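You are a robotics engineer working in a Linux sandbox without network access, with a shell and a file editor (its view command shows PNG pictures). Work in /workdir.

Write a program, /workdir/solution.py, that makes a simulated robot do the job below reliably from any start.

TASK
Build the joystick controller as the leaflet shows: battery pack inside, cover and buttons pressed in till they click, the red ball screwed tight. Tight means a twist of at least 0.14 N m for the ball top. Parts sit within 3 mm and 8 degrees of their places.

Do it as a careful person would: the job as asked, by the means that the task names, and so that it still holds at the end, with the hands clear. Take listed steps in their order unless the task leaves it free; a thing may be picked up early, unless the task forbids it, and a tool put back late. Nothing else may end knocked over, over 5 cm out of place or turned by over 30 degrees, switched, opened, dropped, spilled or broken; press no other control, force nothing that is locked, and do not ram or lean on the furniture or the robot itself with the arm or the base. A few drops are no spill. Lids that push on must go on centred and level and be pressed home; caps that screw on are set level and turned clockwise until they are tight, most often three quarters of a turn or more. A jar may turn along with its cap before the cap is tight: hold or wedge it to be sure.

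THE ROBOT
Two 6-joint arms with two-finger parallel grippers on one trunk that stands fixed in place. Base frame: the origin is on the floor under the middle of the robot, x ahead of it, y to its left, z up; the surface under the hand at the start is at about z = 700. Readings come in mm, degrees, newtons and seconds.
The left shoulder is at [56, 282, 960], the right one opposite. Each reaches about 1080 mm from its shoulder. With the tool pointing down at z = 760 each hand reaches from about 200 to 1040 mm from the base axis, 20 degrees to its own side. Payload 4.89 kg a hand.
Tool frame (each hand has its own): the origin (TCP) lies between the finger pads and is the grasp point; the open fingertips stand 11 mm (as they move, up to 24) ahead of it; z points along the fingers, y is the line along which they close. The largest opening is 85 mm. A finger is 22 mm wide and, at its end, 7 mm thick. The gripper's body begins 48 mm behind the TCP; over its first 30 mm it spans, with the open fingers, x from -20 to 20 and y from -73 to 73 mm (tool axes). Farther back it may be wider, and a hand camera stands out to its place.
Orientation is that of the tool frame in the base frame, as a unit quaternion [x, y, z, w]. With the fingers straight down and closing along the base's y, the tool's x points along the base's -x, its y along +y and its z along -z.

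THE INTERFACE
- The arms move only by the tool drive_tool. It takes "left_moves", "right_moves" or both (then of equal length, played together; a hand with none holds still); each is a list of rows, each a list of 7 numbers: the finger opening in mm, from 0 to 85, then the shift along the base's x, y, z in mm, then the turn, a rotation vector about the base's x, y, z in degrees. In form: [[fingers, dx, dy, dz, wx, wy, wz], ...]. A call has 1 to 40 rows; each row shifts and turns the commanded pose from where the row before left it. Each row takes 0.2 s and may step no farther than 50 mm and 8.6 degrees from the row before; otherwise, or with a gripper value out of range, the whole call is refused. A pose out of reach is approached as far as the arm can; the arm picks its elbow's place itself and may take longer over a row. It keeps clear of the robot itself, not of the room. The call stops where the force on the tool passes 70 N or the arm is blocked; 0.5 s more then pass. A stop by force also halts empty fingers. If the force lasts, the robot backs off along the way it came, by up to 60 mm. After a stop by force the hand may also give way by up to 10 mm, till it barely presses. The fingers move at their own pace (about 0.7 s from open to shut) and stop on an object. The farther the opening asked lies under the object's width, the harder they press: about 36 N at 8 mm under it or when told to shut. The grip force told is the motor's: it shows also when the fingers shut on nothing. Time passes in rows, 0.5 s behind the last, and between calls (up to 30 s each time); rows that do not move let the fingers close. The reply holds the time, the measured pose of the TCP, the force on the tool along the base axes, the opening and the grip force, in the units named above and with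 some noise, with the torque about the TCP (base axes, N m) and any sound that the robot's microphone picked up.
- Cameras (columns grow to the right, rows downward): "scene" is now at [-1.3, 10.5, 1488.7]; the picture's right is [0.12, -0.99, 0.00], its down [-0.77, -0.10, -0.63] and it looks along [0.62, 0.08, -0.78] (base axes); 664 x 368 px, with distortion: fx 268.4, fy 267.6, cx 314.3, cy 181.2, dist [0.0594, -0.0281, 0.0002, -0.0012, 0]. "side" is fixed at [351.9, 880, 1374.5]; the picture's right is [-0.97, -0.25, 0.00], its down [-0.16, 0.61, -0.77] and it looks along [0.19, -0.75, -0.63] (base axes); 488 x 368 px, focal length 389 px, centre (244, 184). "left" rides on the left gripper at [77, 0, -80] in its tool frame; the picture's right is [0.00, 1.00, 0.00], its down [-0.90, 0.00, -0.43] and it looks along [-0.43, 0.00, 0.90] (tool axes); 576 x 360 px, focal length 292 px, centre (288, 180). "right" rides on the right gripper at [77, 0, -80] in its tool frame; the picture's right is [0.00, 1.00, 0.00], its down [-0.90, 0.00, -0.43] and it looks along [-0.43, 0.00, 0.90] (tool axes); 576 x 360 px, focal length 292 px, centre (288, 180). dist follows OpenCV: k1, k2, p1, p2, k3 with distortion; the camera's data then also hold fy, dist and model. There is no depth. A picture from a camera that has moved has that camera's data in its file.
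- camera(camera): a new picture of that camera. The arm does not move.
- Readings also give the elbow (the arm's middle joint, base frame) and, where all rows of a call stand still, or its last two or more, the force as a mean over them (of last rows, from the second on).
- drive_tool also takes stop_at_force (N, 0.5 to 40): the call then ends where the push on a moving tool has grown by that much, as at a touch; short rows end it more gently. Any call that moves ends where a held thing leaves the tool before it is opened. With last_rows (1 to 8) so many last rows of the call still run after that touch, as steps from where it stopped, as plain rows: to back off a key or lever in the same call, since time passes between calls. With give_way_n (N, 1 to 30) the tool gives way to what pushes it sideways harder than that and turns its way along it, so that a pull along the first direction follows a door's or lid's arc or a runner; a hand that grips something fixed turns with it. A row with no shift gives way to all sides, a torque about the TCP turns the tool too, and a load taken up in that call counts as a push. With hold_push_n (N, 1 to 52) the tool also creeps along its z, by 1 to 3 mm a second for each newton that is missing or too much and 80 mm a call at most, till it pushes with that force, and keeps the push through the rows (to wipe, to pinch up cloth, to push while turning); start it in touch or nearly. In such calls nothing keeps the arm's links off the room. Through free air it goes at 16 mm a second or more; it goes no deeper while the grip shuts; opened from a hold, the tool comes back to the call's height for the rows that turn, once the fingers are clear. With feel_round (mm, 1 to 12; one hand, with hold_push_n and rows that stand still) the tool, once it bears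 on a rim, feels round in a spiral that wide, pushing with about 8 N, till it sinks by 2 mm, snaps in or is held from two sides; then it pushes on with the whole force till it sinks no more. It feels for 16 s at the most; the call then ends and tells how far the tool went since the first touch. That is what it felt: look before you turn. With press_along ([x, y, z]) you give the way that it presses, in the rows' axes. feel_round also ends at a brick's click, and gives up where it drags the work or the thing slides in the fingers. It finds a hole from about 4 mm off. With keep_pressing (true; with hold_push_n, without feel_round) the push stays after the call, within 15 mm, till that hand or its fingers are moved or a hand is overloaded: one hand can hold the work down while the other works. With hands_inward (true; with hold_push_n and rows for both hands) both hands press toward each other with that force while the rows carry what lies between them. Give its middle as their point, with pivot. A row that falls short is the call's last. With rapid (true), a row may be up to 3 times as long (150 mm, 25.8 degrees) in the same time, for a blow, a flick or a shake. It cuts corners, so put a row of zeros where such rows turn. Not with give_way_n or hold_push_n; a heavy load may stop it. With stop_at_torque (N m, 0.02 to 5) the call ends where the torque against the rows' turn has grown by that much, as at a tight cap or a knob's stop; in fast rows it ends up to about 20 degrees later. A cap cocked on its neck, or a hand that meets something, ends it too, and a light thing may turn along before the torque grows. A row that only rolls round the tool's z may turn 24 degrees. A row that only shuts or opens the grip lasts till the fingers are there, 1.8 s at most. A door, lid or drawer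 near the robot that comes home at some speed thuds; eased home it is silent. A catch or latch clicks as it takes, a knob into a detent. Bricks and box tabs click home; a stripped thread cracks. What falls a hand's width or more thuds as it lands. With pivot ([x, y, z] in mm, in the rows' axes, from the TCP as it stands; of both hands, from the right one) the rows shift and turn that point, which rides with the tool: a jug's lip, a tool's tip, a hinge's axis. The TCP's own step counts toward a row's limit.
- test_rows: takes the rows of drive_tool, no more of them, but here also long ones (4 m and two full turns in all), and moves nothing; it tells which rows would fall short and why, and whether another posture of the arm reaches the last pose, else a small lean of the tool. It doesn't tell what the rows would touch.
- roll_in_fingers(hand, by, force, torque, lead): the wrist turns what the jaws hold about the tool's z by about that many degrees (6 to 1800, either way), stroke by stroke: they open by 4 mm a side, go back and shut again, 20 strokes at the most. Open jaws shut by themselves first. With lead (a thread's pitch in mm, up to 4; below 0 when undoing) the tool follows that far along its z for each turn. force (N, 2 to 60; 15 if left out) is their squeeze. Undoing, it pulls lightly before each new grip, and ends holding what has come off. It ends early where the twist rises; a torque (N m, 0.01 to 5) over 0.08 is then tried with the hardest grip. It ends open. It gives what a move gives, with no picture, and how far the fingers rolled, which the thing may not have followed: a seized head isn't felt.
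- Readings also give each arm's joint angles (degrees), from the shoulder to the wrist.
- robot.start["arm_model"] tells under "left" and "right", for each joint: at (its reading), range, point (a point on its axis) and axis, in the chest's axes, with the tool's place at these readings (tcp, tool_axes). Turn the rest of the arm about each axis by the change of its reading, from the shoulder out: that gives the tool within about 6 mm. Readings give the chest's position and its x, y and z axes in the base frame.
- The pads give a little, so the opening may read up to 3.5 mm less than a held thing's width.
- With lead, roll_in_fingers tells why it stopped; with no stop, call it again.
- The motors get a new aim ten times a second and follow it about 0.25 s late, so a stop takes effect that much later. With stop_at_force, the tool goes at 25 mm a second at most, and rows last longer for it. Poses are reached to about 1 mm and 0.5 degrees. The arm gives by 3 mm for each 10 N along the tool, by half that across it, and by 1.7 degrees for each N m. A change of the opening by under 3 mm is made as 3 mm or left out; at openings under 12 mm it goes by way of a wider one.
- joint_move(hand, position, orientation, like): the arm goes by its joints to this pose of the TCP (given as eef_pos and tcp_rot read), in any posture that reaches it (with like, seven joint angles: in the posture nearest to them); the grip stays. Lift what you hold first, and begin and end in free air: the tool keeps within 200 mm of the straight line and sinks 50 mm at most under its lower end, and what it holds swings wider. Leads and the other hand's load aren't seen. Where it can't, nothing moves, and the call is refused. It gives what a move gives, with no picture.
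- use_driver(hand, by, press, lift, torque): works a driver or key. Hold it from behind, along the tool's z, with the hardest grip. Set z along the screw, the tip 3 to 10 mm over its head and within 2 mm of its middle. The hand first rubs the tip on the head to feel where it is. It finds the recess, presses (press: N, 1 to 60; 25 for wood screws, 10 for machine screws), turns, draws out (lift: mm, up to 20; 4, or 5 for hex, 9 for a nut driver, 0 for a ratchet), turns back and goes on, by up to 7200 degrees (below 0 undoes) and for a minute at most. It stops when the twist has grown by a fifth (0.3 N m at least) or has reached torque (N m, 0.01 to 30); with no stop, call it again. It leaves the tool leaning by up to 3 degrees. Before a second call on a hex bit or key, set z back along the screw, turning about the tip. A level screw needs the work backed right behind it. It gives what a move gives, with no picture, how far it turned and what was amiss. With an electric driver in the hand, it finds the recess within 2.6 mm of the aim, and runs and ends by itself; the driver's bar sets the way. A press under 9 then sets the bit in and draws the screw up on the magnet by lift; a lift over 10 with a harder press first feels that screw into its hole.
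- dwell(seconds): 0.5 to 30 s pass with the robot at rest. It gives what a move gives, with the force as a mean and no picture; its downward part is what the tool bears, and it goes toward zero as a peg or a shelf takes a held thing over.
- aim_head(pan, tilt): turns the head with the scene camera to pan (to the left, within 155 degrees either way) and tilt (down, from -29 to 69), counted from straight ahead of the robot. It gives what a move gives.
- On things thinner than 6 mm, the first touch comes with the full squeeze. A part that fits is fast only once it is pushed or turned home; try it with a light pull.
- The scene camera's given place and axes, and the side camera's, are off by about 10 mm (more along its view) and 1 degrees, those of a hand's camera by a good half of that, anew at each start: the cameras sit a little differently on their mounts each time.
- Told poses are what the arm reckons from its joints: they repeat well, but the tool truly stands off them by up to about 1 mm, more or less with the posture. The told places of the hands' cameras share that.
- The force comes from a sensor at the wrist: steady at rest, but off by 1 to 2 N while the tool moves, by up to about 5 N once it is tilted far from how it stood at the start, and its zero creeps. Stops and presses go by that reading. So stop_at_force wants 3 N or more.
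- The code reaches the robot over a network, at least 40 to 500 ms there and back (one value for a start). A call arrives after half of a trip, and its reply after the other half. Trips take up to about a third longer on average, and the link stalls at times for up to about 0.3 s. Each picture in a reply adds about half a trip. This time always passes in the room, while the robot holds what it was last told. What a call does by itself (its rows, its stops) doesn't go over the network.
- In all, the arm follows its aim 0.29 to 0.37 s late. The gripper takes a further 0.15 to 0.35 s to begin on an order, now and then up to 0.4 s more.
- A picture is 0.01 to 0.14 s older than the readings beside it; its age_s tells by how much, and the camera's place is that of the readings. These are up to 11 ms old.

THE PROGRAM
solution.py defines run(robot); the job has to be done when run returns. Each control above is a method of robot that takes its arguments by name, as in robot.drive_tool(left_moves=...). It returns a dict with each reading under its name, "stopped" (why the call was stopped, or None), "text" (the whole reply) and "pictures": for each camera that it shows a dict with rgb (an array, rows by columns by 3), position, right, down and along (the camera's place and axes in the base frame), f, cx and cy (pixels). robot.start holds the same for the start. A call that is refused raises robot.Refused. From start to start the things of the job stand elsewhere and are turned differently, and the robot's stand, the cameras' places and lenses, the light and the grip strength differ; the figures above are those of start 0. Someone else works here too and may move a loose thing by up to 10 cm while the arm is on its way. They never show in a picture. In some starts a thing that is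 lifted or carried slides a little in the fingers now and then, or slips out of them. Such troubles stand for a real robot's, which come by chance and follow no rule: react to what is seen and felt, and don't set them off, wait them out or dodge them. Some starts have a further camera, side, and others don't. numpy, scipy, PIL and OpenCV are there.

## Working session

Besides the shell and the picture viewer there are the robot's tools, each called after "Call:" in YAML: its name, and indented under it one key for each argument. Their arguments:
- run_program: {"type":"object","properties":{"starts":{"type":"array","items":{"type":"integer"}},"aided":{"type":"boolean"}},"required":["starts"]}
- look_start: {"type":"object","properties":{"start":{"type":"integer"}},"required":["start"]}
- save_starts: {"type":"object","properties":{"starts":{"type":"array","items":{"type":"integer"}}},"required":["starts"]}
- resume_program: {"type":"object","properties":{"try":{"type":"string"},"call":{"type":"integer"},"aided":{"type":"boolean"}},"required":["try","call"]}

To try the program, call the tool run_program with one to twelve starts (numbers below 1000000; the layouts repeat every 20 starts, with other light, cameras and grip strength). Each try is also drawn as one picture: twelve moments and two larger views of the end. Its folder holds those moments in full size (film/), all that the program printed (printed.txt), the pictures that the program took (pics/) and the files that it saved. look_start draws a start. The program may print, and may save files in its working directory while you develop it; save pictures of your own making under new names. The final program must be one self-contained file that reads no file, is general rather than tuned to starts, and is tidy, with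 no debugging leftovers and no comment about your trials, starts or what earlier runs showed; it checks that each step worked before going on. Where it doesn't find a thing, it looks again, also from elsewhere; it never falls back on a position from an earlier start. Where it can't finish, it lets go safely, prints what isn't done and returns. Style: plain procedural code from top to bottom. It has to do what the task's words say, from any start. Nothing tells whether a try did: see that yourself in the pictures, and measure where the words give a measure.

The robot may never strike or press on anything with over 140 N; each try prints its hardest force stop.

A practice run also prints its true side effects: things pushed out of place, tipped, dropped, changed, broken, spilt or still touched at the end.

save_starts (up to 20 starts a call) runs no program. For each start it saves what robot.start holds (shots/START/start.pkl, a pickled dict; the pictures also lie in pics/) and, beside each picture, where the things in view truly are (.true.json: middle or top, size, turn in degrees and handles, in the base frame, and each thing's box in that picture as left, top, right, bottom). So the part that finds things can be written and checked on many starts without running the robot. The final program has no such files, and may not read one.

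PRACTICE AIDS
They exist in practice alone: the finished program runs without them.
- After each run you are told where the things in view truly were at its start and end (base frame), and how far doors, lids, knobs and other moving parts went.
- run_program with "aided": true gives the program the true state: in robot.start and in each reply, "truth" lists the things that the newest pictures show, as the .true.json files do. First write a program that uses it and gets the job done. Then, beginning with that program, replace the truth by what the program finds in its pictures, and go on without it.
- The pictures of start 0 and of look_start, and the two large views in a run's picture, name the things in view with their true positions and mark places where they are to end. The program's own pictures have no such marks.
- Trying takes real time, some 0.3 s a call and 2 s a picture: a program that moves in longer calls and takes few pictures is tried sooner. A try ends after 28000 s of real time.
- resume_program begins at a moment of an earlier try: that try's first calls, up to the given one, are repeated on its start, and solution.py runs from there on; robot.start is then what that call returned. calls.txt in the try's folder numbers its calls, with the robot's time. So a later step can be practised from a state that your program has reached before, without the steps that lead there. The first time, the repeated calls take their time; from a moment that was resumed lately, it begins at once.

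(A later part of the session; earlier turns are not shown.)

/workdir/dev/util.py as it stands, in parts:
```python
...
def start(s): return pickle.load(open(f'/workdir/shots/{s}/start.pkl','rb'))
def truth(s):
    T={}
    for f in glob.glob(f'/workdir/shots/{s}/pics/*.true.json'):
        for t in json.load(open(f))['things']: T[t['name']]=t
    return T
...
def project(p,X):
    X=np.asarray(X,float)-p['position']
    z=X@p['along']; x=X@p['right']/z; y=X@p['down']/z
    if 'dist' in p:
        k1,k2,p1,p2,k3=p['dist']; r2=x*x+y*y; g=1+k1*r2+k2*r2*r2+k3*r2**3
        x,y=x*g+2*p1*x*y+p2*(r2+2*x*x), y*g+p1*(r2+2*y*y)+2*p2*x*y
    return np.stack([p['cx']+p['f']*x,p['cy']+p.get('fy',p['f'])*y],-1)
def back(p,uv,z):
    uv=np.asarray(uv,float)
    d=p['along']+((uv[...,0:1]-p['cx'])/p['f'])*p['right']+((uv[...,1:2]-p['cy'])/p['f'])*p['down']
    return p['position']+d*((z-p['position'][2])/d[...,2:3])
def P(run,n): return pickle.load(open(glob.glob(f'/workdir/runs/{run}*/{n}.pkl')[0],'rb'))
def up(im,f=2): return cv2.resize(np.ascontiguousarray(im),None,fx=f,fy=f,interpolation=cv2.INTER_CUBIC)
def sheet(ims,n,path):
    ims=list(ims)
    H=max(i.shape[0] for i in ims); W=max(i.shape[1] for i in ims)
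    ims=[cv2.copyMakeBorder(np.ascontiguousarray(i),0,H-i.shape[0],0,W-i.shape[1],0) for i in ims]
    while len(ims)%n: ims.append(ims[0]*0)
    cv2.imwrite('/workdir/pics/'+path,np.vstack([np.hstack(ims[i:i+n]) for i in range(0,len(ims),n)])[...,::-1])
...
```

View /workdir/pics/c.png

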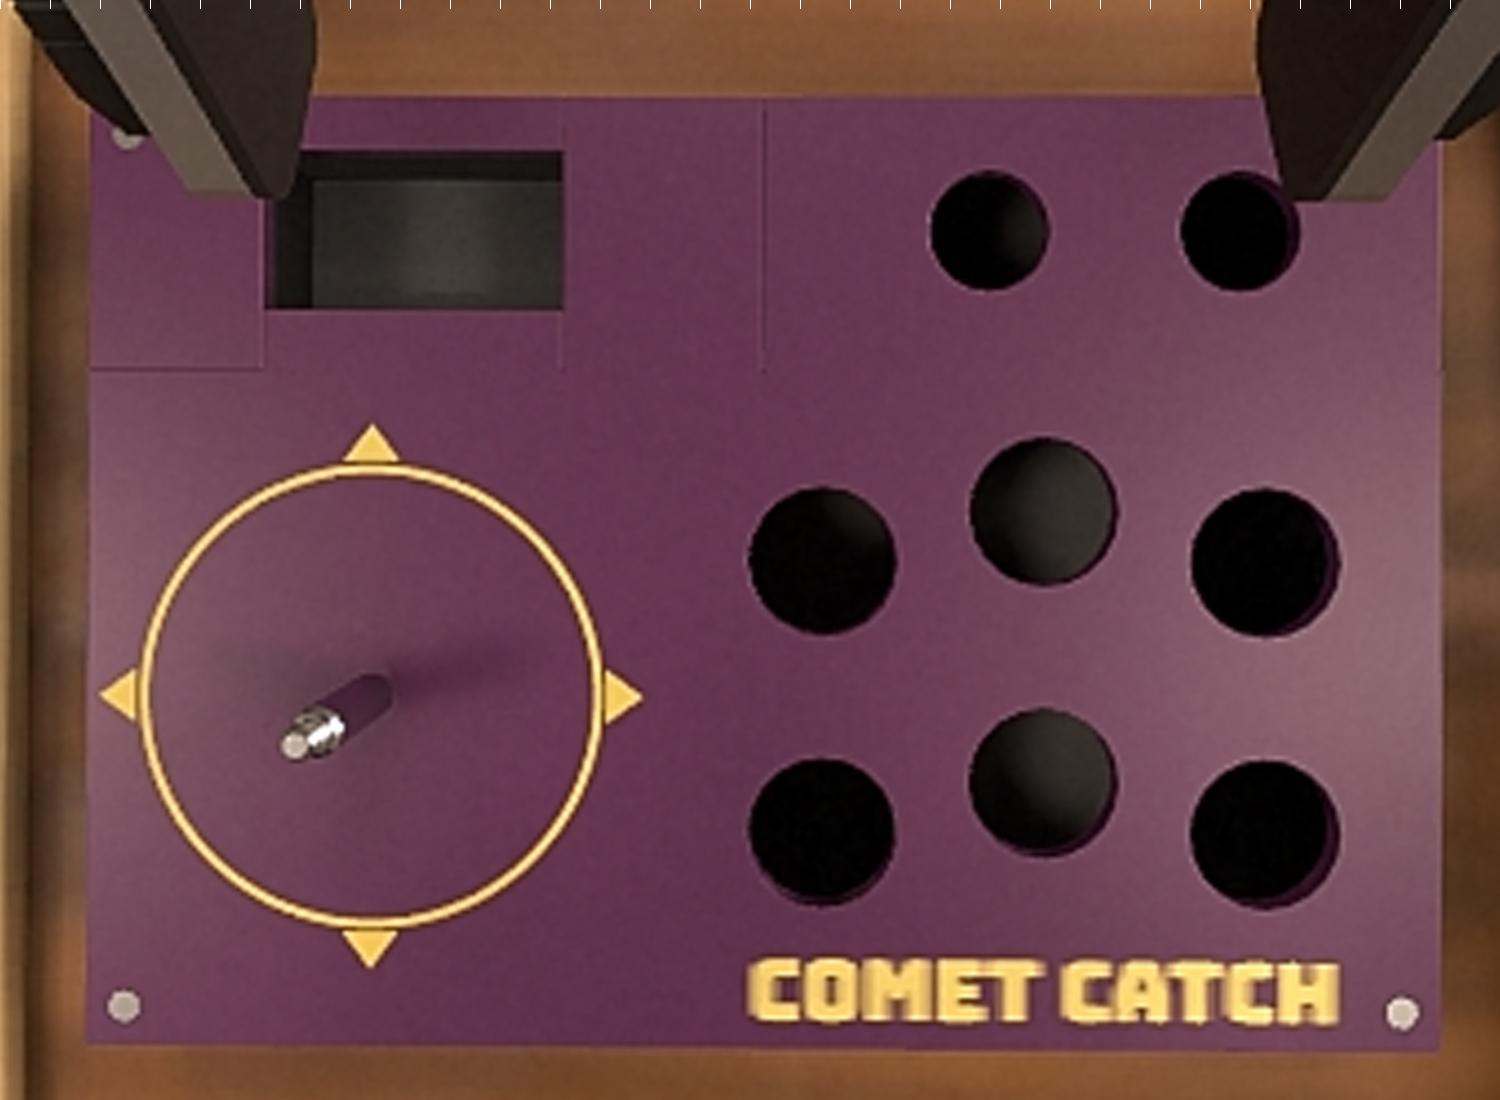

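```bash
cd /workdir; cat > dev/cal0.py <<'EOF'
import sys; sys.path.insert(0,'dev')
from util import *
from scipy.spatial.transform import Rotation as Rot
from scipy.optimize import least_squares
np.set_printoptions(suppress=True,precision=2,linewidth=150)
for s in range(0,20,3):
    d=start(s); o=[]
    for h in ('left','right'):
        R=Rot.from_quat(d[h+'_tcp_rot']); o.append(d['pictures'][h]['position']-d[h+'_eef_pos']-R.apply([77,0,-80]))
    print(s,o,truth(s)['battery pack']['foot_top_z'])
HOLES=[(2,-12,14.8),(12,-56,14.8),(2,-100,14.8),(-52,-12,14.8),(-42,-56,14.8),(-52,-100,14.8),(68,-45,11.8),(68,-95,11.8)]
M0=Rot.from_matrix(np.array([[0,1,0],[-0.903,0,-0.4297],[-0.4297,0,0.903]]).T)
def cam(d,m,mode):
    p=d['pic']
    if mode=='tcp':
        R=Rot.from_quat(d['rot']); pos=np.array(d['pos'])+R.apply([77,0,-80]); Rc=R*M0
    else:
        Rc=Rot.from_matrix(np.array([p['right'],p['down'],p['along']]).T); pos=p['position']; R=Rc*M0.inv()
    A=(Rc*Rot.from_rotvec(m[3:6],degrees=True)).as_matrix()
    return dict(position=pos+R.apply(m[:3]),right=A[:,0],down=A[:,1],along=A[:,2],f=p['f']*(1+m[6]/1000),cx=p['cx'],cy=p['cy'],rgb=p['rgb'])
def world(c,uv):
    a=np.radians(c[3]); uv=np.asarray(uv,float)
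    return np.stack([c[0]+uv[...,0]*np.cos(a)-uv[...,1]*np.sin(a),c[1]+uv[...,0]*np.sin(a)+uv[...,1]*np.cos(a),uv[...,0]*0+c[2]],-1)
def local(c,X):
    a=np.radians(c[3]); d=X[...,:2]-c[:2]
    return np.stack([d[...,0]*np.cos(a)+d[...,1]*np.sin(a),-d[...,0]*np.sin(a)+d[...,1]*np.cos(a)],-1)
def feats(p,c,reach):
    img=p['rgb'].astype(np.float32); out=[]
    t=np.arange(-reach,reach+0.01,0.25)
    for k,(u,v,r) in enumerate(HOLES+[(-25,78,45)]):
        a=np.linspace(0,2*np.pi,40 if k<8 else 120,endpoint=False); n=np.stack([np.cos(a),np.sin(a)],-1)
        L=np.array([u,v])+n[:,None]*(r+t[None,:,None]); q=project(p,world(c,L))
        ok=(q[...,0].min(1)>1)&(q[...,0].max(1)<575)&(q[...,1].min(1)>1)&(q[...,1].max(1)<359)
        qq=(q-0.5).astype(np.float32); s=cv2.remap(img,qq[...,0],qq[...,1],cv2.INTER_CUBIC)
        if k<8: g=np.gradient(cv2.GaussianBlur(s[...,0]+s[...,2],(0,1),2),axis=1); thr=6
        else: g=cv2.GaussianBlur(s[...,0]+s[...,1],(0,1),3); g=g-np.median(g,1,keepdims=True); thr=100
        i=g.argmax(1); ok&=(i>0)&(i<len(t)-1)&(g.max(1)>thr); i=i.clip(1,len(t)-2); j=np.arange(len(a))
        off=0.5*(g[j,i-1]-g[j,i+1])/(g[j,i-1]-2*g[j,i]+g[j,i+1]-1e-9)
        pts=np.array([u,v])+n*(r+t[i]+off*0.25)[:,None]
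        if ok.mean()>0.85: out.append((k,project(p,world(c,pts[ok]))))
    return out
for h,N in (('L',11),('R',10)):
  D=[P('004',h+'%02d'%n) for n in range(N)]
  for mode in ('tcp','cam'):
    x=np.array([0,0,0,0,0,0,0,640,100,752,0]+[14.8,11.8,45.],float)
    for reach in (7,4,2,2):
        F=[feats(cam(d,x[:7],mode),x[7:11],reach) for d in D]
        def res(x,per=False):
            R=[]
            for d,f in zip(D,F):
                p=cam(d,x[:7],mode); r=[]
                for k,q in f:
                    u,v,_=(HOLES+[(-25,78,45)])[k]; rad=x[11] if k<6 else x[12] if k<8 else x[13]
                    dd=local(x[7:11],back(p,q,x[9]))-[u,v]; e=np.linalg.norm(dd,axis=1)-rad
                    if per: r.append((k,np.linalg.lstsq(np.c_[dd/np.linalg.norm(dd,axis=1)[:,None],e*0+1],e,rcond=None)[0]))
                    else: r.append(e)
                R.append(r)
            return R if per else np.concatenate([e for r in R for e in r])
        x=least_squares(res,x,loss='soft_l1',f_scale=0.3).x
    print(h,mode,x,'rms',res(x).std())
    R=res(x,True)
    print(np.array([np.mean([e for k,e in r],0)[:2] for r in R if r]).T)
    print(np.array([np.mean([e for r in R for k,e in r if k==j],0) for j in range(9)]).T)
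EOF
python3 dev/cal0.py
```

```text
0 [array([-0.4 ,  1.35,  0.  ]), array([-0.7,  1. , -0.2])] [705.0, 729.0]
3 [array([-0.48,  1.25,  0.31]), array([-0.74,  0.6 , -0.25])] [705.0, 729.0]
6 [array([-0.6 , -0.35,  0.2 ]), array([-0.2 , -0.61,  0.  ])] [705.0, 729.0]
9 [array([ 0.1, -0.9,  0.3]), array([ 0.3 , -0.84, -0.2 ])] [705.0, 729.0]
12 [array([ 1.1, -0.4,  0.3]), array([0.7, 0.1, 0. ])] [705.0, 729.0]
15 [array([-0.3,  1.4,  0.3]), array([-0.66,  1.  , -0.15])] [705.0, 729.0]
18 [array([-0.8,  0.9, -0.6]), array([0.5, 0.7, 0. ])] [705.0, 729.0]
L tcp [ -2.29   2.1   -1.72  -0.23   0.55  -0.17   1.54 640.13 100.19 752.6    0.13  14.74  11.86  45.39] rms 0.21814686293498273
[[ 0.14  0.15 -0.19 -0.04 -0.06  0.03 -0.02  0.09  0.01  0.08 -0.08]
 [ 0.08  0.28  0.08 -0.12 -0.13  0.08  0.06 -0.11 -0.23 -0.03 -0.05]]
numpy/_core/fromnumeric.py:3860: RuntimeWarning: Mean of empty slice.
  return _methods._mean(a, axis=axis, dtype=dtype,
numpy/_core/_methods.py:144: RuntimeWarning: invalid value encountered in scalar divide
  ret = ret.dtype.type(ret / rcount)
Traceback (most recent call last):
  File "/workdir/dev/cal0.py", line 63, in <module>
    print(np.array([np.mean([e for r in R for k,e in r if k==j],0) for j in range(9)]).T)
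          ~~~~~~~~^^^^^^^^^^^^^^^^^^^^^^^^^^^^^^^^^^^^^^^^^^^^^^^^^^^^^^^^^^^^^^^^^^^^
ValueError: setting an array element with a sequence. The requested array has an inhomogeneous shape after 1 dimensions. The detected shape was (9,) + inhomogeneous part.
```

```bash
cd /workdir; sed -i 's/thr=6/thr=3/; s/print(np.array(\[np.mean(\[e for r in R for k,e in r if k==j\],0) for j in range(9)\]).T)/print(np.array([np.r_[np.mean([e for r in R for k,e in r if k==j] or [np.zeros(3)],0),sum(k==j for r in R for k,e in r)] for j in range(9)]).T)/' dev/cal0.py; python3 dev/cal0.py
```

```text
0 [array([-0.4 ,  1.35,  0.  ]), array([-0.7,  1. , -0.2])] [705.0, 729.0]
3 [array([-0.48,  1.25,  0.31]), array([-0.74,  0.6 , -0.25])] [705.0, 729.0]
6 [array([-0.6 , -0.35,  0.2 ]), array([-0.2 , -0.61,  0.  ])] [705.0, 729.0]
9 [array([ 0.1, -0.9,  0.3]), array([ 0.3 , -0.84, -0.2 ])] [705.0, 729.0]
12 [array([ 1.1, -0.4,  0.3]), array([0.7, 0.1, 0. ])] [705.0, 729.0]
15 [array([-0.3,  1.4,  0.3]), array([-0.66,  1.  , -0.15])] [705.0, 729.0]
18 [array([-0.8,  0.9, -0.6]), array([0.5, 0.7, 0. ])] [705.0, 729.0]
L tcp [ -2.29   2.1   -1.72  -0.23   0.55  -0.17   1.54 640.13 100.19 752.6    0.13  14.74  11.86  45.39] rms 0.21814686293498273
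[[ 0.14  0.15 -0.19 -0.04 -0.06  0.03 -0.02  0.09  0.01  0.08 -0.08]
 [ 0.08  0.28  0.08 -0.12 -0.13  0.08  0.06 -0.11 -0.23 -0.03 -0.05]]
[[ 0.05 -0.03 -0.    0.04  0.03 -0.03  0.01 -0.01  0.  ]
 [ 0.    0.02  0.01 -0.07 -0.04 -0.01  0.    0.01  0.  ]
 [-0.06  0.03  0.01 -0.08  0.02  0.02 -0.   -0.01  0.  ]
 [11.   11.   11.   11.   11.   10.   11.   10.    0.  ]]
L cam [ -2.4    2.87  -0.45  -0.25   0.36   0.28  -2.55 639.44 101.76 752.52  -0.46  14.74  11.86  45.41] rms 0.20840665667563615
[[-0.08 -0.09  0.05  0.01  0.03  0.12  0.05 -0.01 -0.09  0.13 -0.07]
 [ 0.04  0.2  -0.18  0.04  0.07  0.05  0.01 -0.12  0.13 -0.18 -0.18]]
[[ 0.06 -0.04 -0.02  0.06  0.02 -0.04  0.01 -0.01  0.  ]
 [ 0.    0.02  0.02 -0.08 -0.05 -0.01  0.01  0.02  0.  ]
 [-0.06  0.03  0.   -0.09  0.02  0.02 -0.   -0.01  0.  ]
 [11.   11.   11.   11.   11.   10.   11.   10.    0.  ]]
R tcp [ -7.5   -1.59  14.98   0.36   0.29  -0.13  -9.26 640.78 100.32 753.08  -0.23  14.58  11.69  45.3 ] rms 0.22964874261537893
[[ 0.01  0.06  0.    0.09 -0.07  0.15 -0.14 -0.02  0.12 -0.13]
 [-0.   -0.3   0.01 -0.08 -0.14 -0.08  0.24 -0.08  0.17  0.2 ]]
[[-0.01 -0.1  -0.01  0.1   0.02  0.01  0.    0.04  0.  ]
 [-0.    0.04  0.04 -0.11 -0.02  0.01  0.01 -0.04  0.  ]
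 [-0.08  0.05 -0.   -0.08  0.05  0.01  0.01 -0.    0.  ]
 [10.   10.   10.   10.   10.    8.   10.   10.    0.  ]]
R cam [ -5.54  -2.39  12.68   0.24   0.46  -0.14  -1.57 639.67 101.07 753.42  -0.29  14.59  11.69  45.41] rms 0.20250558995053314
[[-0.01  0.06  0.24  0.13 -0.16 -0.04 -0.01 -0.07 -0.04  0.03]
 [ 0.1   0.08 -0.1  -0.13  0.08  0.02 -0.09 -0.04  0.   -0.07]]
[[ 0.04 -0.07 -0.02  0.06 -0.01 -0.06  0.08  0.04  0.  ]
 [ 0.01  0.02  0.03 -0.11 -0.07  0.01  0.01 -0.01  0.  ]
 [-0.08  0.05 -0.02 -0.06  0.05 -0.    0.01 -0.01  0.  ]
 [10.   10.   10.   10.   10.    8.   10.   10.    0.  ]]
```

```bash
cd /workdir
cat > dev/base.py <<'EOF'
import numpy as np, cv2, pickle
from scipy.spatial.transform import Rotation as Rot
np.set_printoptions(suppress=True,precision=2,linewidth=150)
DOWN = Rot.from_quat([0,1,0,0])
S = {}
def ori(yaw=0, pitch=0, roll=0):
    return Rot.from_euler('z', yaw, degrees=True)*Rot.from_euler('x', roll, degrees=True)*Rot.from_euler('y', -pitch, degrees=True)*DOWN
def init(robot):
    S['r']=robot; S['last']=robot.start; S['n']=0
    if 'left_eef_pos' not in robot.start: S['last']=robot.dwell(seconds=0.5)
    for h in ('left','right'):
        S[h]=[pos(h), rot(h), min(85.0,S['last'][h+'_width'])]
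def pos(h): return np.array(S['last'][h+'_eef_pos'],float)
def rot(h): return Rot.from_quat(S['last'][h+'_tcp_rot'])
KNOWN=('t:','left_','right_','chest','head','left joints','right joints')
def show(h,r,tag=''):
    extra=[l for l in r['text'].split('\n') if not l.startswith(KNOWN)]
    print(tag,h,'at',r[h+'_eef_pos'],'F',r[h+'_wrist_force'],'T',r[h+'_torque'],'w',r[h+'_width'],r[h+'_grasp_force'],'t',r['t'],r['stopped'] or '',extra or '')
def go(h, p=None, R=None, w=None, step=45, hold=0, d=None, tag='', **kw):
    p0,R0,w0=S[h]
    if d is not None: p=p0+d
    p=p0 if p is None else np.array(p,float); R=R0 if R is None else R; w=w0 if w is None else w
    d=p-p0; rv=(R*R0.inv()).as_rotvec(degrees=True)
    n=int(max(1,np.ceil(np.linalg.norm(d)/step),np.ceil(np.linalg.norm(rv)/8)))
    rows=[[float(w)]+list(map(float,d/n))+list(map(float,rv/n))]*n+[[float(w),0,0,0,0,0,0]]*hold
    r=S['r'].drive_tool(**{h+'_moves':rows},**kw)
    S[h]=[p,R,w]; S['last']=r
    if r['stopped'] or 'hold_push_n' in kw or np.linalg.norm(pos(h)-p)>4:
        S[h][0]=pos(h); S[h][1]=rot(h)
    show(h,r,tag+' '+str(np.round(p,1)))
    return r
def exact(h,p,R=None,**kw):
    go(h,p,R,hold=1,**kw)
    for i in range(3):
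        e=np.array(p)-pos(h)
        if np.abs(e[:2]).max()<0.25: break
        go(h,d=e,hold=1,tag='  fix')
def snap(h,name,cam=None):
    r=S['last']; p=S['r'].camera(camera=cam or h); h=cam if cam in('left','right') else h
    pickle.dump(dict(pic=p['pictures'][cam or h],pos=r[h+'_eef_pos'],rot=r[h+'_tcp_rot'],w=r[h+'_width'],truth=p.get('truth'),all={k:v for k,v in r.items() if k not in('pictures','truth')}),open(name+'.pkl','wb'))
    return {t['name']:t for t in p.get('truth') or []}
def tell(T,n):
    t=T.get(n); print('   TRUTH',n,t and (t['centre'],t['yaw'],t['tilt'],t['foot_top_z']))
def campose(h,c,R):
    return np.array(c,float)-R.apply([77,0,-80])
def view(h,target,dist,yaw,pitch,name,dv=0,w=None):
    R=ori(yaw,pitch)
    a=R.apply([-0.43,0,0.903]); dn=R.apply([-0.903,0,-0.43])
    c=np.array(target,float)-a*dist+dn*dv
    r=go(h,campose(h,c,R),R,w=w,hold=2)
    return snap(h,name)
def tip(w): return 11+np.sqrt(57.5**2-(37-(85-w)/2)**2)-44
EOF
cat dev/base.py > solution.py; cat >> solution.py <<'EOF'
def run(robot):
    init(robot)
    h='left'
    go('right',[520,-380,1000])
    # finger length against the panel
    for w in (0,30,60,85):
        go(h,[660,130,800] if w<85 else [670,150,800],ori(),w=w,hold=4)
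        snap(h,'f%d'%w)
        go(h,d=[0,0,-45],step=2,stop_at_force=4,tag='touch')
        r=robot.dwell(seconds=0.5); S['last']=r; show(h,r,'dwell')
        go(h,d=[0,0,0],hold=2,tag='zero')
        go(h,d=[0,0,20],tag='up')
        go(h,[660,130,860])
    go(h,[640,375,800],w=75,hold=2)
    for d in ([0.3,0,0],[0.3,0,0],[0.3,0,0],[0,0.3,0],[0,0.3,0],[0,0.3,0],[-0.3,-0.3,0],[-0.3,-0.3,0],[-0.3,-0.3,0]):
        go(h,d=d,hold=1,tag='small')
    snap(h,'bat_pre')
    exact(h,[640,375,729-9+tip(58)])
    go(h,w=50,hold=3,tag='grip')
    snap(h,'bat_grip')
    go(h,[640,375,860],hold=1)
    tell(snap(h,'bat_lift'),'battery pack')
    go(h,[708,170,860])
    exact(h,[708,170,752.5+5+15+tip(58)])
    tell(snap(h,'bat_over'),'battery pack')
    go(h,d=[0,0,-18],step=2,stop_at_force=5,tag='insert')
    tell(snap(h,'bat_in'),'battery pack')
    go(h,w=70,hold=3,tag='release')
    go(h,d=[0,0,30],hold=1)
    tell(snap(h,'bat_done'),'battery pack')
    go(h,w=0,hold=3)
    go(h,d=[0,0,-50],step=2,stop_at_force=8,tag='press')
    go(h,d=[0,0,40],hold=1)
    tell(snap(h,'bat_done2'),'battery pack')
    go(h,[708,170,860],w=56)
    go(h,[720,375,860])
    go(h,[720,375,790],hold=1); snap(h,'cov_pre')
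    exact(h,[720,375,723-9+tip(40)])
    go(h,w=30,hold=3,tag='grip')
    snap(h,'cov_grip')
    go(h,[720,375,860],hold=1)
    tell(snap(h,'cov_lift'),'battery cover')
    go(h,[620,50,900],hold=1)
    view('right',[620,50,870],170,60,55,'cov_side')
    go('right',[520,-380,1000],ori())
    go(h,[708,170,860])
    exact(h,[708,170,752.5+5+9+tip(40)])
    tell(snap(h,'cov_over'),'battery cover')
    go(h,d=[0,0,-14],step=1,stop_at_force=6,tag='insert')
    tell(snap(h,'cov_in'),'battery cover')
    go(h,w=56,hold=3,tag='release')
    go(h,d=[0,0,30],hold=1)
    tell(snap(h,'cov_done'),'battery cover')
    go(h,w=0,hold=3)
    go(h,d=[0,0,-30],step=2,stop_at_force=4,tag='touch')
    for f in (10,20,30,45):
        go(h,hold=5,hold_push_n=f,tag='push%d'%f)
    go(h,d=[0,0,40],hold=1)
    tell(snap(h,'cov_done2'),'battery cover')
EOF
```

```text
(no output)
```

Call:
run_program:
  starts: [0]
  aided: true

```text
start 0: the program ran to its end; ended at 131 s after 92 calls; force stops 0; side effects: none; picture: runs/005_start0/film.png
truly, at the start (base frame, mm): battery pack middle [640.0, 375.0, 717.0], turned -90.0 degrees; lever sleeve middle [462.0, 519.0, 716.0], turned -29.0 degrees; dust washer middle [535.0, 335.0, 714.0], turned -90.0 degrees; red arcade button middle [585.0, -153.0, 721.0], turned -175.0 degrees; yellow arcade button middle [727.0, -221.0, 721.0], turned -175.0 degrees; green arcade button middle [652.0, -147.0, 721.0], turned -175.0 degrees; blue arcade button middle [659.0, -227.0, 721.0], turned -175.0 degrees; orange arcade button middle [591.0, -233.0, 721.0], turned -175.0 degrees; teal arcade button middle [517.0, -158.0, 721.0], turned -175.0 degrees; small white arcade button middle [524.0, -238.0, 721.0], turned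 -175.0 degrees; small pink arcade button middle [720.0, -141.0, 721.0], turned -175.0 degrees; battery cover middle [720.0, 375.0, 714.0], turned -90.0 degrees; ball top middle [587.0, 375.0, 721.0], turned -180.0 degrees; button tray middle [622.0, -190.0, 706.0], turned -85.0 degrees; lever parts tray middle [625.0, 375.0, 708.0], turned -90.0 degrees; joystick controller case middle [640.0, 100.0, 748.0], turned -90.0 degrees
truly, at the end (base frame, mm): battery pack middle [708.0, 170.0, 735.0], turned -89.0 degrees; lever sleeve middle [462.0, 519.0, 716.0], turned -29.0 degrees; dust washer middle [535.0, 335.0, 714.0], turned -90.0 degrees; red arcade button middle [585.0, -153.0, 721.0], turned -175.0 degrees; yellow arcade button middle [727.0, -221.0, 721.0], turned -175.0 degrees; green arcade button middle [652.0, -147.0, 721.0], turned -175.0 degrees; blue arcade button middle [659.0, -227.0, 721.0], turned -175.0 degrees; orange arcade button middle [591.0, -233.0, 721.0], turned -175.0 degrees; teal arcade button middle [517.0, -158.0, 721.0], turned -175.0 degrees; small white arcade button middle [524.0, -238.0, 721.0], turned -175.0 degrees; small pink arcade button middle [720.0, -141.0, 721.0], turned -175.0 degrees; battery cover middle [708.0, 170.0, 758.0], turned -90.0 degrees; ball top middle [587.0, 375.0, 721.0], turned -180.0 degrees; joystick controller case middle [640.0, 100.0, 748.0], turned -90.0 degrees; joystick controller leaflet middle [910.0, 79.0, 833.0], turned -89.0 degrees; lever parts tray middle [625.0, 375.0, 708.0], turned -90.0 degrees
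.3 0.1 t 104.4  
 [ 520. -380. 1000.] right at [519.2, -379.8, 1000.1] F [-0.2, 0.2, 0.1] T [-0.02, -0.01, -0.02] w 85.3 0.0 t 107.3  
 [708. 170. 860.] left at [707.9, 170.1, 860.3] F [-0.2, -1.1, -0.5] T [0.17, -0.03, 0.0] w 40.1 31.9 t 108.9  
 [708.  170.  789.1] left at [707.8, 169.9, 789.0] F [-0.9, -0.4, 0.1] T [0.05, -0.12, 0.02] w 40.1 32.8 t 110.2  
   TRUTH battery cover ([707.0, 170.0, 767.0], -90.0, 0, [758.0, 776.0])
insert [708.  170.  775.1] left at [708.5, 170.1, 781.6] F [0.1, 0.2, 1.7] T [0.04, -0.01, 0.02] w 40.1 32.5 t 113.3 stopped in row 12 (left hand): the force on the tool changed by as much as was asked; the commanded pose now lies on the row's line, as far along as the tool got ["stopped in row 12 (left hand): the force on the tool changed by as much as was asked; the commanded pose now lies on the row's line, as far along as the tool got"]
   TRUTH battery cover ([708.0, 170.0, 759.0], -90.0, 0, [750.0, 768.0])
release [708.5 170.1 781.6] left at [708.4, 170.2, 781.6] F [-0.2, -0.2, 0.5] T [0.03, -0.03, 0.01] w 56.1 0.0 t 115.4  
 [708.5 170.1 811.6] left at [707.9, 170.0, 811.6] F [-0.6, 0.1, -0.4] T [-0.01, -0.09, 0.0] w 56.1 0.0 t 116.6  
   TRUTH battery cover ([708.0, 170.0, 759.0], -90.0, 0, [750.0, 768.0])
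 [708.5 170.1 811.6] left at [707.8, 170.0, 811.5] F [-0.8, -0.8, -0.2] T [0.13, -0.12, 0.0] w 0.0 28.4 t 118.8  
touch [708.5 170.1 781.6] left at [708.1, 170.0, 791.8] F [-0.1, 0.2, 1.5] T [-0.02, -0.02, 0.02] w 0.0 25.9 t 121.9 stopped in row 12 (left hand): the force on the tool changed by as much as was asked; the commanded pose now lies on the row's line, as far along as the tool got ["stopped in row 12 (left hand): the force on the tool changed by as much as was asked; the commanded pose now lies on the row's line, as far along as the tool got"]
push10 [708.1 170.  791.8] left at [708.5, 170.0, 791.5] F [-2.2, 1.3, 11.3] T [-0.02, 0.04, 0.02] w 0.0 26.0 t 123.9  
push20 [708.5 170.  791.5] left at [708.3, 170.3, 790.6] F [-5.2, 1.6, 20.0] T [0.07, 0.12, 0.02] w 0.0 25.8 t 125.9  ['heard: snap']
push30 [708.3 170.3 790.6] left at [708.4, 170.2, 790.6] F [-8.4, 2.7, 31.2] T [0.06, 0.22, 0.03] w 0.0 26.2 t 127.8  
push45 [708.4 170.2 790.6] left at [708.4, 170.2, 790.5] F [-11.9, 3.6, 43.9] T [0.1, 0.32, 0.02] w 0.0 26.1 t 129.8  
 [708.4 170.2 830.5] left at [707.5, 170.2, 809.6] F [-0.2, 0.2, -0.5] T [-0.02, -0.03, 0.01] w 0.0 28.7 t 131.0  
   TRUTH battery cover ([708.0, 170.0, 758.0], -90.0, 0, [749.0, 767.0])
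```

```bash
cd /workdir; sed -E 's/stopped in row ([0-9]+) \(left hand\): the force on the tool changed by as much as was asked; the commanded pose now lies on the row.s line, as far along as the tool got/STOP\1/g; s/ T \[[^]]*\]//' runs/005_start0/printed.txt | head -90; python3 -c "
import sys; sys.path.insert(0,'dev')
from util import *
sheet([up(P('005',n)['pic']['rgb'][::-1,::-1][0:300,88:488],1.0) for n in ['f0','f30','f60','f85','bat_pre','bat_grip','bat_lift','bat_over','bat_in','bat_done','cov_grip','cov_lift','cov_side','cov_over','cov_in','cov_done2']],4,'c.png')
"
```

```text
 [ 520. -380. 1000.] right at [520.0, -379.8, 1000.0] F [0.1, 0.2, -0.2] w 85.3 0.0 t 2.0  
 [660. 130. 800.] left at [659.9, 130.0, 799.4] F [0.6, -0.4, 0.2] w 0.0 28.3 t 4.7  
touch [660. 130. 755.] left at [660.0, 129.7, 776.7] F [-0.1, -0.8, 1.2] w 0.0 27.9 t 8.3 STOP14 ["STOP14"]
dwell left at [660.0, 129.7, 776.7] F [0.0, -0.5, 0.8] w 0.0 28.2 t 9.4  
zero [660.  129.7 776.7] left at [660.0, 129.7, 776.7] F [-0.3, -0.9, 0.6] w 0.0 27.5 t 10.7  
up [660.  129.7 796.7] left at [659.7, 129.9, 796.5] F [-0.6, -0.5, 0.0] w 0.0 28.0 t 11.7  
 [660. 130. 860.] left at [659.7, 130.1, 859.3] F [-0.4, -0.9, -0.3] w 0.0 27.3 t 12.8  
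 [660. 130. 800.] left at [660.3, 130.1, 799.7] F [-0.7, 0.1, 0.0] w 29.9 0.0 t 14.8  
touch [660. 130. 755.] left at [660.5, 129.6, 776.3] F [0.5, -0.7, 1.3] w 29.9 0.1 t 18.3 STOP14 ["STOP14"]
dwell left at [660.5, 129.7, 776.3] F [0.5, -0.3, 0.5] w 29.9 0.1 t 19.6  
zero [660.5 129.6 776.3] left at [660.5, 129.7, 776.3] F [0.8, -0.4, 0.3] w 29.9 0.1 t 20.9  
up [660.5 129.6 796.3] left at [660.2, 129.7, 795.7] F [-0.5, 0.2, -0.3] w 29.9 0.1 t 21.9  
 [660. 130. 860.] left at [659.8, 130.6, 860.2] F [0.4, -0.7, 0.2] w 29.9 0.0 t 23.1  
 [660. 130. 800.] left at [660.0, 130.3, 800.3] F [0.3, -0.4, 0.5] w 59.8 0.0 t 25.0  
touch [660. 130. 755.] left at [659.8, 130.1, 771.6] F [-0.1, 0.1, 2.0] w 59.8 0.3 t 29.2 STOP17 ["STOP17"]
dwell left at [659.8, 130.1, 771.6] F [0.3, 0.2, 1.3] w 59.8 0.1 t 30.3  
zero [659.8 130.1 771.6] left at [659.8, 130.1, 771.6] F [0.3, 0.0, 1.2] w 59.8 0.0 t 31.7  
up [659.8 130.1 791.6] left at [659.7, 130.1, 791.6] F [0.1, -0.6, 0.2] w 59.8 0.1 t 32.6  
 [660. 130. 860.] left at [659.9, 130.2, 859.6] F [-0.4, 0.0, -0.3] w 59.8 0.1 t 33.8  
 [670. 150. 800.] left at [669.7, 151.1, 799.7] F [0.2, -0.4, 0.2] w 84.7 0.0 t 35.8  
touch [670. 150. 755.] left at [670.3, 150.4, 763.8] F [-0.6, -0.9, 2.0] w 85.3 0.3 t 40.7 STOP21 ["STOP21"]
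dwell left at [670.3, 150.5, 763.8] F [-0.3, -0.5, 1.2] w 85.3 0.1 t 41.8  
zero [670.3 150.4 763.8] left at [670.3, 150.5, 763.8] F [-0.3, -0.6, 1.2] w 85.3 0.3 t 43.2  
up [670.3 150.4 783.8] left at [670.0, 150.7, 783.2] F [-0.7, 0.0, 0.3] w 84.7 0.0 t 44.2  
 [660. 130. 860.] left at [659.5, 130.0, 859.5] F [-0.2, -0.1, -0.1] w 84.7 0.1 t 45.3  
 [640. 375. 800.] left at [639.9, 375.0, 799.7] F [0.1, -0.8, 0.1] w 74.8 0.1 t 47.7  
small [640.3 375.  800. ] left at [639.9, 374.9, 799.7] F [0.1, -0.7, 0.1] w 74.8 0.1 t 48.9  
small [640.6 375.  800. ] left at [641.2, 374.9, 799.5] F [0.1, -0.5, -0.2] w 74.8 0.2 t 50.0  
small [640.9 375.  800. ] left at [641.2, 374.9, 799.6] F [0.1, -0.1, -0.2] w 74.8 0.1 t 51.2  
small [640.9 375.3 800. ] left at [641.2, 374.9, 799.5] F [0.1, -0.7, -0.1] w 74.8 0.1 t 52.3  
small [640.9 375.6 800. ] left at [641.2, 374.9, 799.5] F [0.2, -0.9, -0.1] w 74.8 0.0 t 53.5  
small [640.9 375.9 800. ] left at [640.9, 376.0, 799.6] F [0.0, -0.7, 0.0] w 74.8 0.1 t 54.7  
small [640.6 375.6 800. ] left at [640.9, 376.0, 799.5] F [-0.2, -0.6, 0.0] w 74.8 0.1 t 55.9  
small [640.3 375.3 800. ] left at [640.0, 375.2, 799.8] F [-0.1, -0.3, -0.1] w 74.8 0.0 t 57.0  
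small [640. 375. 800.] left at [640.0, 375.2, 799.8] F [-0.1, -0.5, -0.2] w 74.8 0.1 t 58.2  
 [640.  375.  739.5] left at [640.3, 374.9, 738.6] F [-0.1, -0.4, 0.8] w 74.8 0.1 t 59.7  
  fix [639.7 375.1 740.4] left at [640.3, 375.3, 739.7] F [-0.2, -0.2, 0.6] w 74.8 0.2 t 60.9  
  fix [639.4 374.8 740.1] left at [639.4, 375.1, 739.7] F [0.2, -0.1, 0.2] w 74.8 0.2 t 62.0  
  fix [640.  374.7 739.9] left at [640.3, 374.5, 739.8] F [0.1, 0.5, 0.0] w 74.8 0.1 t 63.2  
grip [640.  374.7 739.9] left at [640.3, 374.6, 740.0] F [0.1, 0.3, 0.2] w 58.1 31.6 t 65.3  
 [640. 375. 860.] left at [640.4, 374.5, 860.0] F [0.2, -0.1, -1.2] w 58.1 31.9 t 67.0  
   TRUTH battery pack ([640.0, 374.0, 837.0], -90.0, 0, [825.0, 849.0])
 [708. 170. 860.] left at [707.8, 169.6, 859.7] F [-0.5, 0.4, -0.4] w 58.1 31.4 t 69.1  
 [708. 170. 792.] left at [708.5, 169.5, 791.5] F [-0.1, -0.5, -0.2] w 58.1 31.6 t 70.4  
  fix [707.5 170.5 792.5] left at [707.7, 170.2, 792.2] F [0.0, -0.8, -0.4] w 58.1 32.0 t 71.6  
  fix [707.8 170.3 792.2] left at [707.6, 170.1, 792.2] F [0.1, -0.4, -0.1] w 58.1 32.1 t 72.8  
  fix [708.2 170.2 792. ] left at [708.7, 170.3, 791.9] F [-0.3, -0.4, 0.0] w 58.1 32.1 t 73.9  
   TRUTH battery pack ([708.0, 170.0, 769.0], -90.0, 0, [757.0, 781.0])
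insert [708.2 170.2 774. ] left at [708.8, 170.1, 773.9] F [-0.4, -0.6, 0.2] w 58.1 31.7 t 76.6  
   TRUTH battery pack ([708.0, 170.0, 751.0], -90.0, 0, [739.0, 763.0])
release [708.2 170.2 774. ] left at [708.8, 170.1, 773.8] F [0.0, -0.6, 0.6] w 70.0 0.0 t 78.7  
 [708.2 170.2 804. ] left at [707.8, 170.2, 803.3] F [0.5, -0.5, -0.3] w 70.0 0.1 t 79.8  
   TRUTH battery pack ([708.0, 170.0, 735.0], -89.0, 0, [723.0, 747.0])
 [708.2 170.2 804. ] left at [707.8, 170.2, 803.3] F [0.2, -0.7, -0.1] w 0.0 28.9 t 82.5  
press [708.2 170.2 754. ] left at [708.4, 170.2, 770.3] F [-0.5, -0.5, 1.8] w 0.0 26.0 t 87.1 STOP20 ["STOP20"]
 [708.4 170.2 810.3] left at [708.7, 170.3, 809.9] F [-0.2, -0.2, -0.1] w 0.0 29.2 t 88.3  
   TRUTH battery pack ([708.0, 170.0, 735.0], -89.0, 0, [723.0, 747.0])
 [708. 170. 860.] left at [707.7, 170.2, 859.5] F [-0.4, -0.7, -0.2] w 55.8 0.1 t 90.3  
 [720. 375. 860.] left at [719.3, 375.4, 860.2] F [-0.6, -1.2, 0.2] w 55.8 0.1 t 92.0  
 [720. 375. 790.] left at [720.0, 375.2, 790.1] F [0.2, -0.2, 0.4] w 55.8 0.0 t 93.4  
 [720.  375.  736.6] left at [720.2, 375.2, 736.5] F [0.8, 0.2, 0.5] w 55.8 0.0 t 94.9  
grip [720.  375.  736.6] left at [720.2, 375.2, 736.5] F [0.7, -0.2, 1.0] w 40.1 32.2 t 96.8  
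 [720. 375. 860.] left at [720.3, 375.1, 860.0] F [-0.2, -0.2, -0.1] w 40.1 32.4 t 98.5  
   TRUTH battery cover ([720.0, 375.0, 837.0], -90.0, 0, [828.0, 846.0])
 [620.  50. 900.] left at [619.7, 50.0, 899.9] F [1.0, 0.5, 0.2] w 40.1 32.5 t 101.2  
 [591.   -0.2 915.4] right at [590.8, 0.0, 914.6] F [-1.2, -0.3, 1.2] w 85.3 0.1 t 104.4  
 [ 520. -380. 1000.] right at [519.2, -379.8, 1000.1] F [-0.2, 0.2, 0.1] w 85.3 0.0 t 107.3  
 [708. 170. 860.] left at [707.9, 170.1, 860.3] F [-0.2, -1.1, -0.5] w 40.1 31.9 t 108.9  
 [708.  170.  789.1] left at [707.8, 169.9, 789.0] F [-0.9, -0.4, 0.1] w 40.1 32.8 t 110.2  
   TRUTH battery cover ([707.0, 170.0, 767.0], -90.0, 0, [758.0, 776.0])
insert [708.  170.  775.1] left at [708.5, 170.1, 781.6] F [0.1, 0.2, 1.7] w 40.1 32.5 t 113.3 STOP12 ["STOP12"]
   TRUTH battery cover ([708.0, 170.0, 759.0], -90.0, 0, [750.0, 768.0])
release [708.5 170.1 781.6] left at [708.4, 170.2, 781.6] F [-0.2, -0.2, 0.5] w 56.1 0.0 t 115.4  
 [708.5 170.1 811.6] left at [707.9, 170.0, 811.6] F [-0.6, 0.1, -0.4] w 56.1 0.0 t 116.6  
   TRUTH battery cover ([708.0, 170.0, 759.0], -90.0, 0, [750.0, 768.0])
 [708.5 170.1 811.6] left at [707.8, 170.0, 811.5] F [-0.8, -0.8, -0.2] w 0.0 28.4 t 118.8  
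touch [708.5 170.1 781.6] left at [708.1, 170.0, 791.8] F [-0.1, 0.2, 1.5] w 0.0 25.9 t 121.9 STOP12 ["STOP12"]
push10 [708.1 170.  791.8] left at [708.5, 170.0, 791.5] F [-2.2, 1.3, 11.3] w 0.0 26.0 t 123.9  
push20 [708.5 170.  791.5] left at [708.3, 170.3, 790.6] F [-5.2, 1.6, 20.0] w 0.0 25.8 t 125.9  ['heard: snap']
push30 [708.3 170.3 790.6] left at [708.4, 170.2, 790.6] F [-8.4, 2.7, 31.2] w 0.0 26.2 t 127.8  
push45 [708.4 170.2 790.6] left at [708.4, 170.2, 790.5] F [-11.9, 3.6, 43.9] w 0.0 26.1 t 129.8  
 [708.4 170.2 830.5] left at [707.5, 170.2, 809.6] F [-0.2, 0.2, -0.5] w 0.0 28.7 t 131.0  
   TRUTH battery cover ([708.0, 170.0, 758.0], -90.0, 0, [749.0, 767.0])
```

View /workdir/pics/c.png

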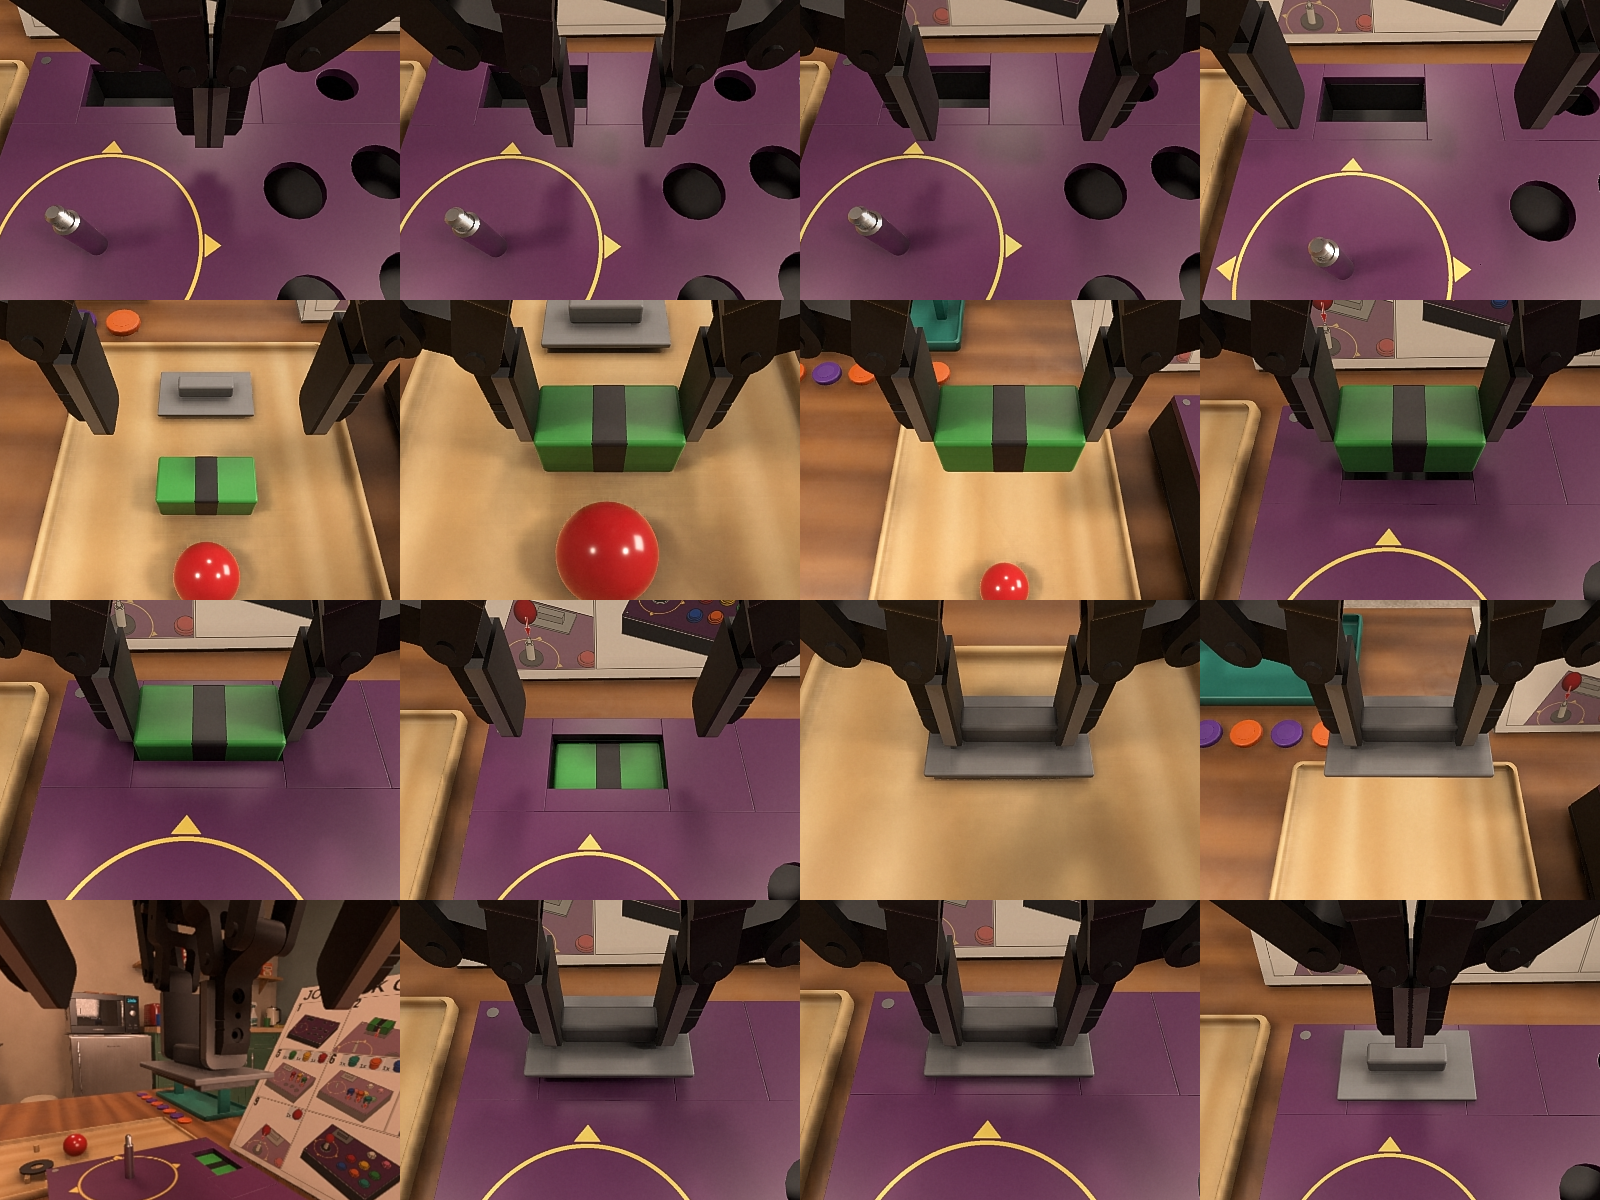

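```bash
cd /workdir
python3 - <<'EOF'
s=open('/workdir/dev/base.py').read()
s=s.replace("extra=[l for l in r['text'].split('\\n') if not l.startswith(KNOWN)]","extra=[l for l in r['text'].split('\\n') if not l.startswith(KNOWN) and 'changed by as much' not in l]")
s=s.replace("r['stopped'] or '',extra or ''","(r['stopped'] or '')[:18],extra or ''")
s=s.replace("""        if np.abs(e[:2]).max()<0.25: break
        go(h,d=e,hold=1,tag='  fix')""","""        if np.abs(e[:2]).max()<0.45 and abs(e[2])<1: break
        go(h,d=e*(0.7 if np.abs(e).max()<2 else 1),hold=1,tag='  fix')""")
open('/workdir/dev/base.py','w').write(s)
EOF
cat dev/base.py > solution.py; cat >> solution.py <<'EOF'
def run(robot):
    init(robot)
    go('left',[600,400,950],w=85)
    h='right'
    for name,src,dst,dia in [('small white',[524,-238],[708,55],28),('red',[585,-153],[642,88],34),('yellow',[727,-221],[652,44],34)]:
        n=name+' arcade button'; k=name.split()[-1]
        go(h,src+[830],ori(),w=dia+16,hold=1); snap(h,k+'_pre')
        exact(h,src+[737-13+tip(dia)])
        go(h,w=dia-10,hold=3,tag='grip')
        go(h,src+[850],hold=1)
        tell(snap(h,k+'_lift'),n)
        if k!='yellow':
            go(h,[560,-20,900],hold=1)
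            view('left',[560,-20,870],150,-80,60,k+'_side',dv=15)
            go('left',[600,400,950],ori())
        go(h,dst+[850])
        exact(h,dst+[752.5+4+19+tip(dia)])
        tell(snap(h,k+'_over'),n)
        go(h,d=[0,0,-16],step=2,stop_at_force=5,tag='insert')
        tell(snap(h,k+'_in'),n)
        go(h,w=dia+5,hold=3,tag='release')
        go(h,d=[0,0,30],hold=1)
        tell(snap(h,k+'_done'),n)
        go(h,w=0,hold=3)
        go(h,d=[0,0,-40],step=2,stop_at_force=4,tag='touch')
        for f in (8,15,25,35):
            go(h,hold=5,hold_push_n=f,tag='push%d'%f)
        go(h,d=[0,0,60],hold=1)
        tell(snap(h,k+'_done2'),n)
        exact(h,dst+[860])
    go(h,[520,-380,1000])
    h='left'
    go(h,[462,519,820],w=40,hold=1); snap(h,'sl_pre')
    exact(h,[462,519,733-14+tip(14)])
    go(h,w=4,hold=3,tag='grip')
    go(h,[462,519,860],hold=1); tell(snap(h,'sl_lift'),'lever sleeve')
    go(h,[615,178,860])
    exact(h,[615,178,796+3+19+tip(14)]); tell(snap(h,'sl_over'),'lever sleeve')
    go(h,d=[0,0,-44],step=2,stop_at_force=5,tag='insert')
    tell(snap(h,'sl_in'),'lever sleeve')
    go(h,w=30,hold=3,tag='release')
    go(h,[615,178,850],hold=1); tell(snap(h,'sl_done'),'lever sleeve')
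    go(h,[535,335,850],w=56)
    go(h,[535,335,790],hold=1); snap(h,'wa_pre')
    exact(h,[535,335,713-4+tip(40)])
    go(h,w=32,hold=3,tag='grip')
    snap(h,'wa_grip')
    go(h,[535,335,860],hold=1); tell(snap(h,'wa_lift'),'dust washer')
    go(h,[615,178,860])
    exact(h,[615,178,796+3-4+tip(40)]); tell(snap(h,'wa_over'),'dust washer')
    go(h,d=[0,0,-44],step=2,stop_at_force=5,tag='insert')
    tell(snap(h,'wa_in'),'dust washer')
    go(h,w=54,hold=3,tag='release')
    go(h,[615,178,850],hold=1); tell(snap(h,'wa_done'),'dust washer')
    go(h,[587,375,850],w=52)
    go(h,[587,375,790],hold=1); snap(h,'ba_pre')
    exact(h,[587,375,719.5-9+tip(35)])
    go(h,w=25,hold=3,tag='grip')
    go(h,[587,375,870],hold=1); tell(snap(h,'ba_lift'),'ball top')
    go(h,[560,50,920],hold=1)
    view('right',[560,50,900],150,80,85,'ba_side',dv=15)
    go('right',[520,-380,1000],ori())
    go(h,[615,178,870])
    exact(h,[615,178,796+3+5.5+tip(35)]); tell(snap(h,'ba_over'),'ball top')
    go(h,d=[0,0,-18],step=1,stop_at_force=4,tag='insert')
    tell(snap(h,'ba_in'),'ball top')
EOF
```

```text
(no output)
```

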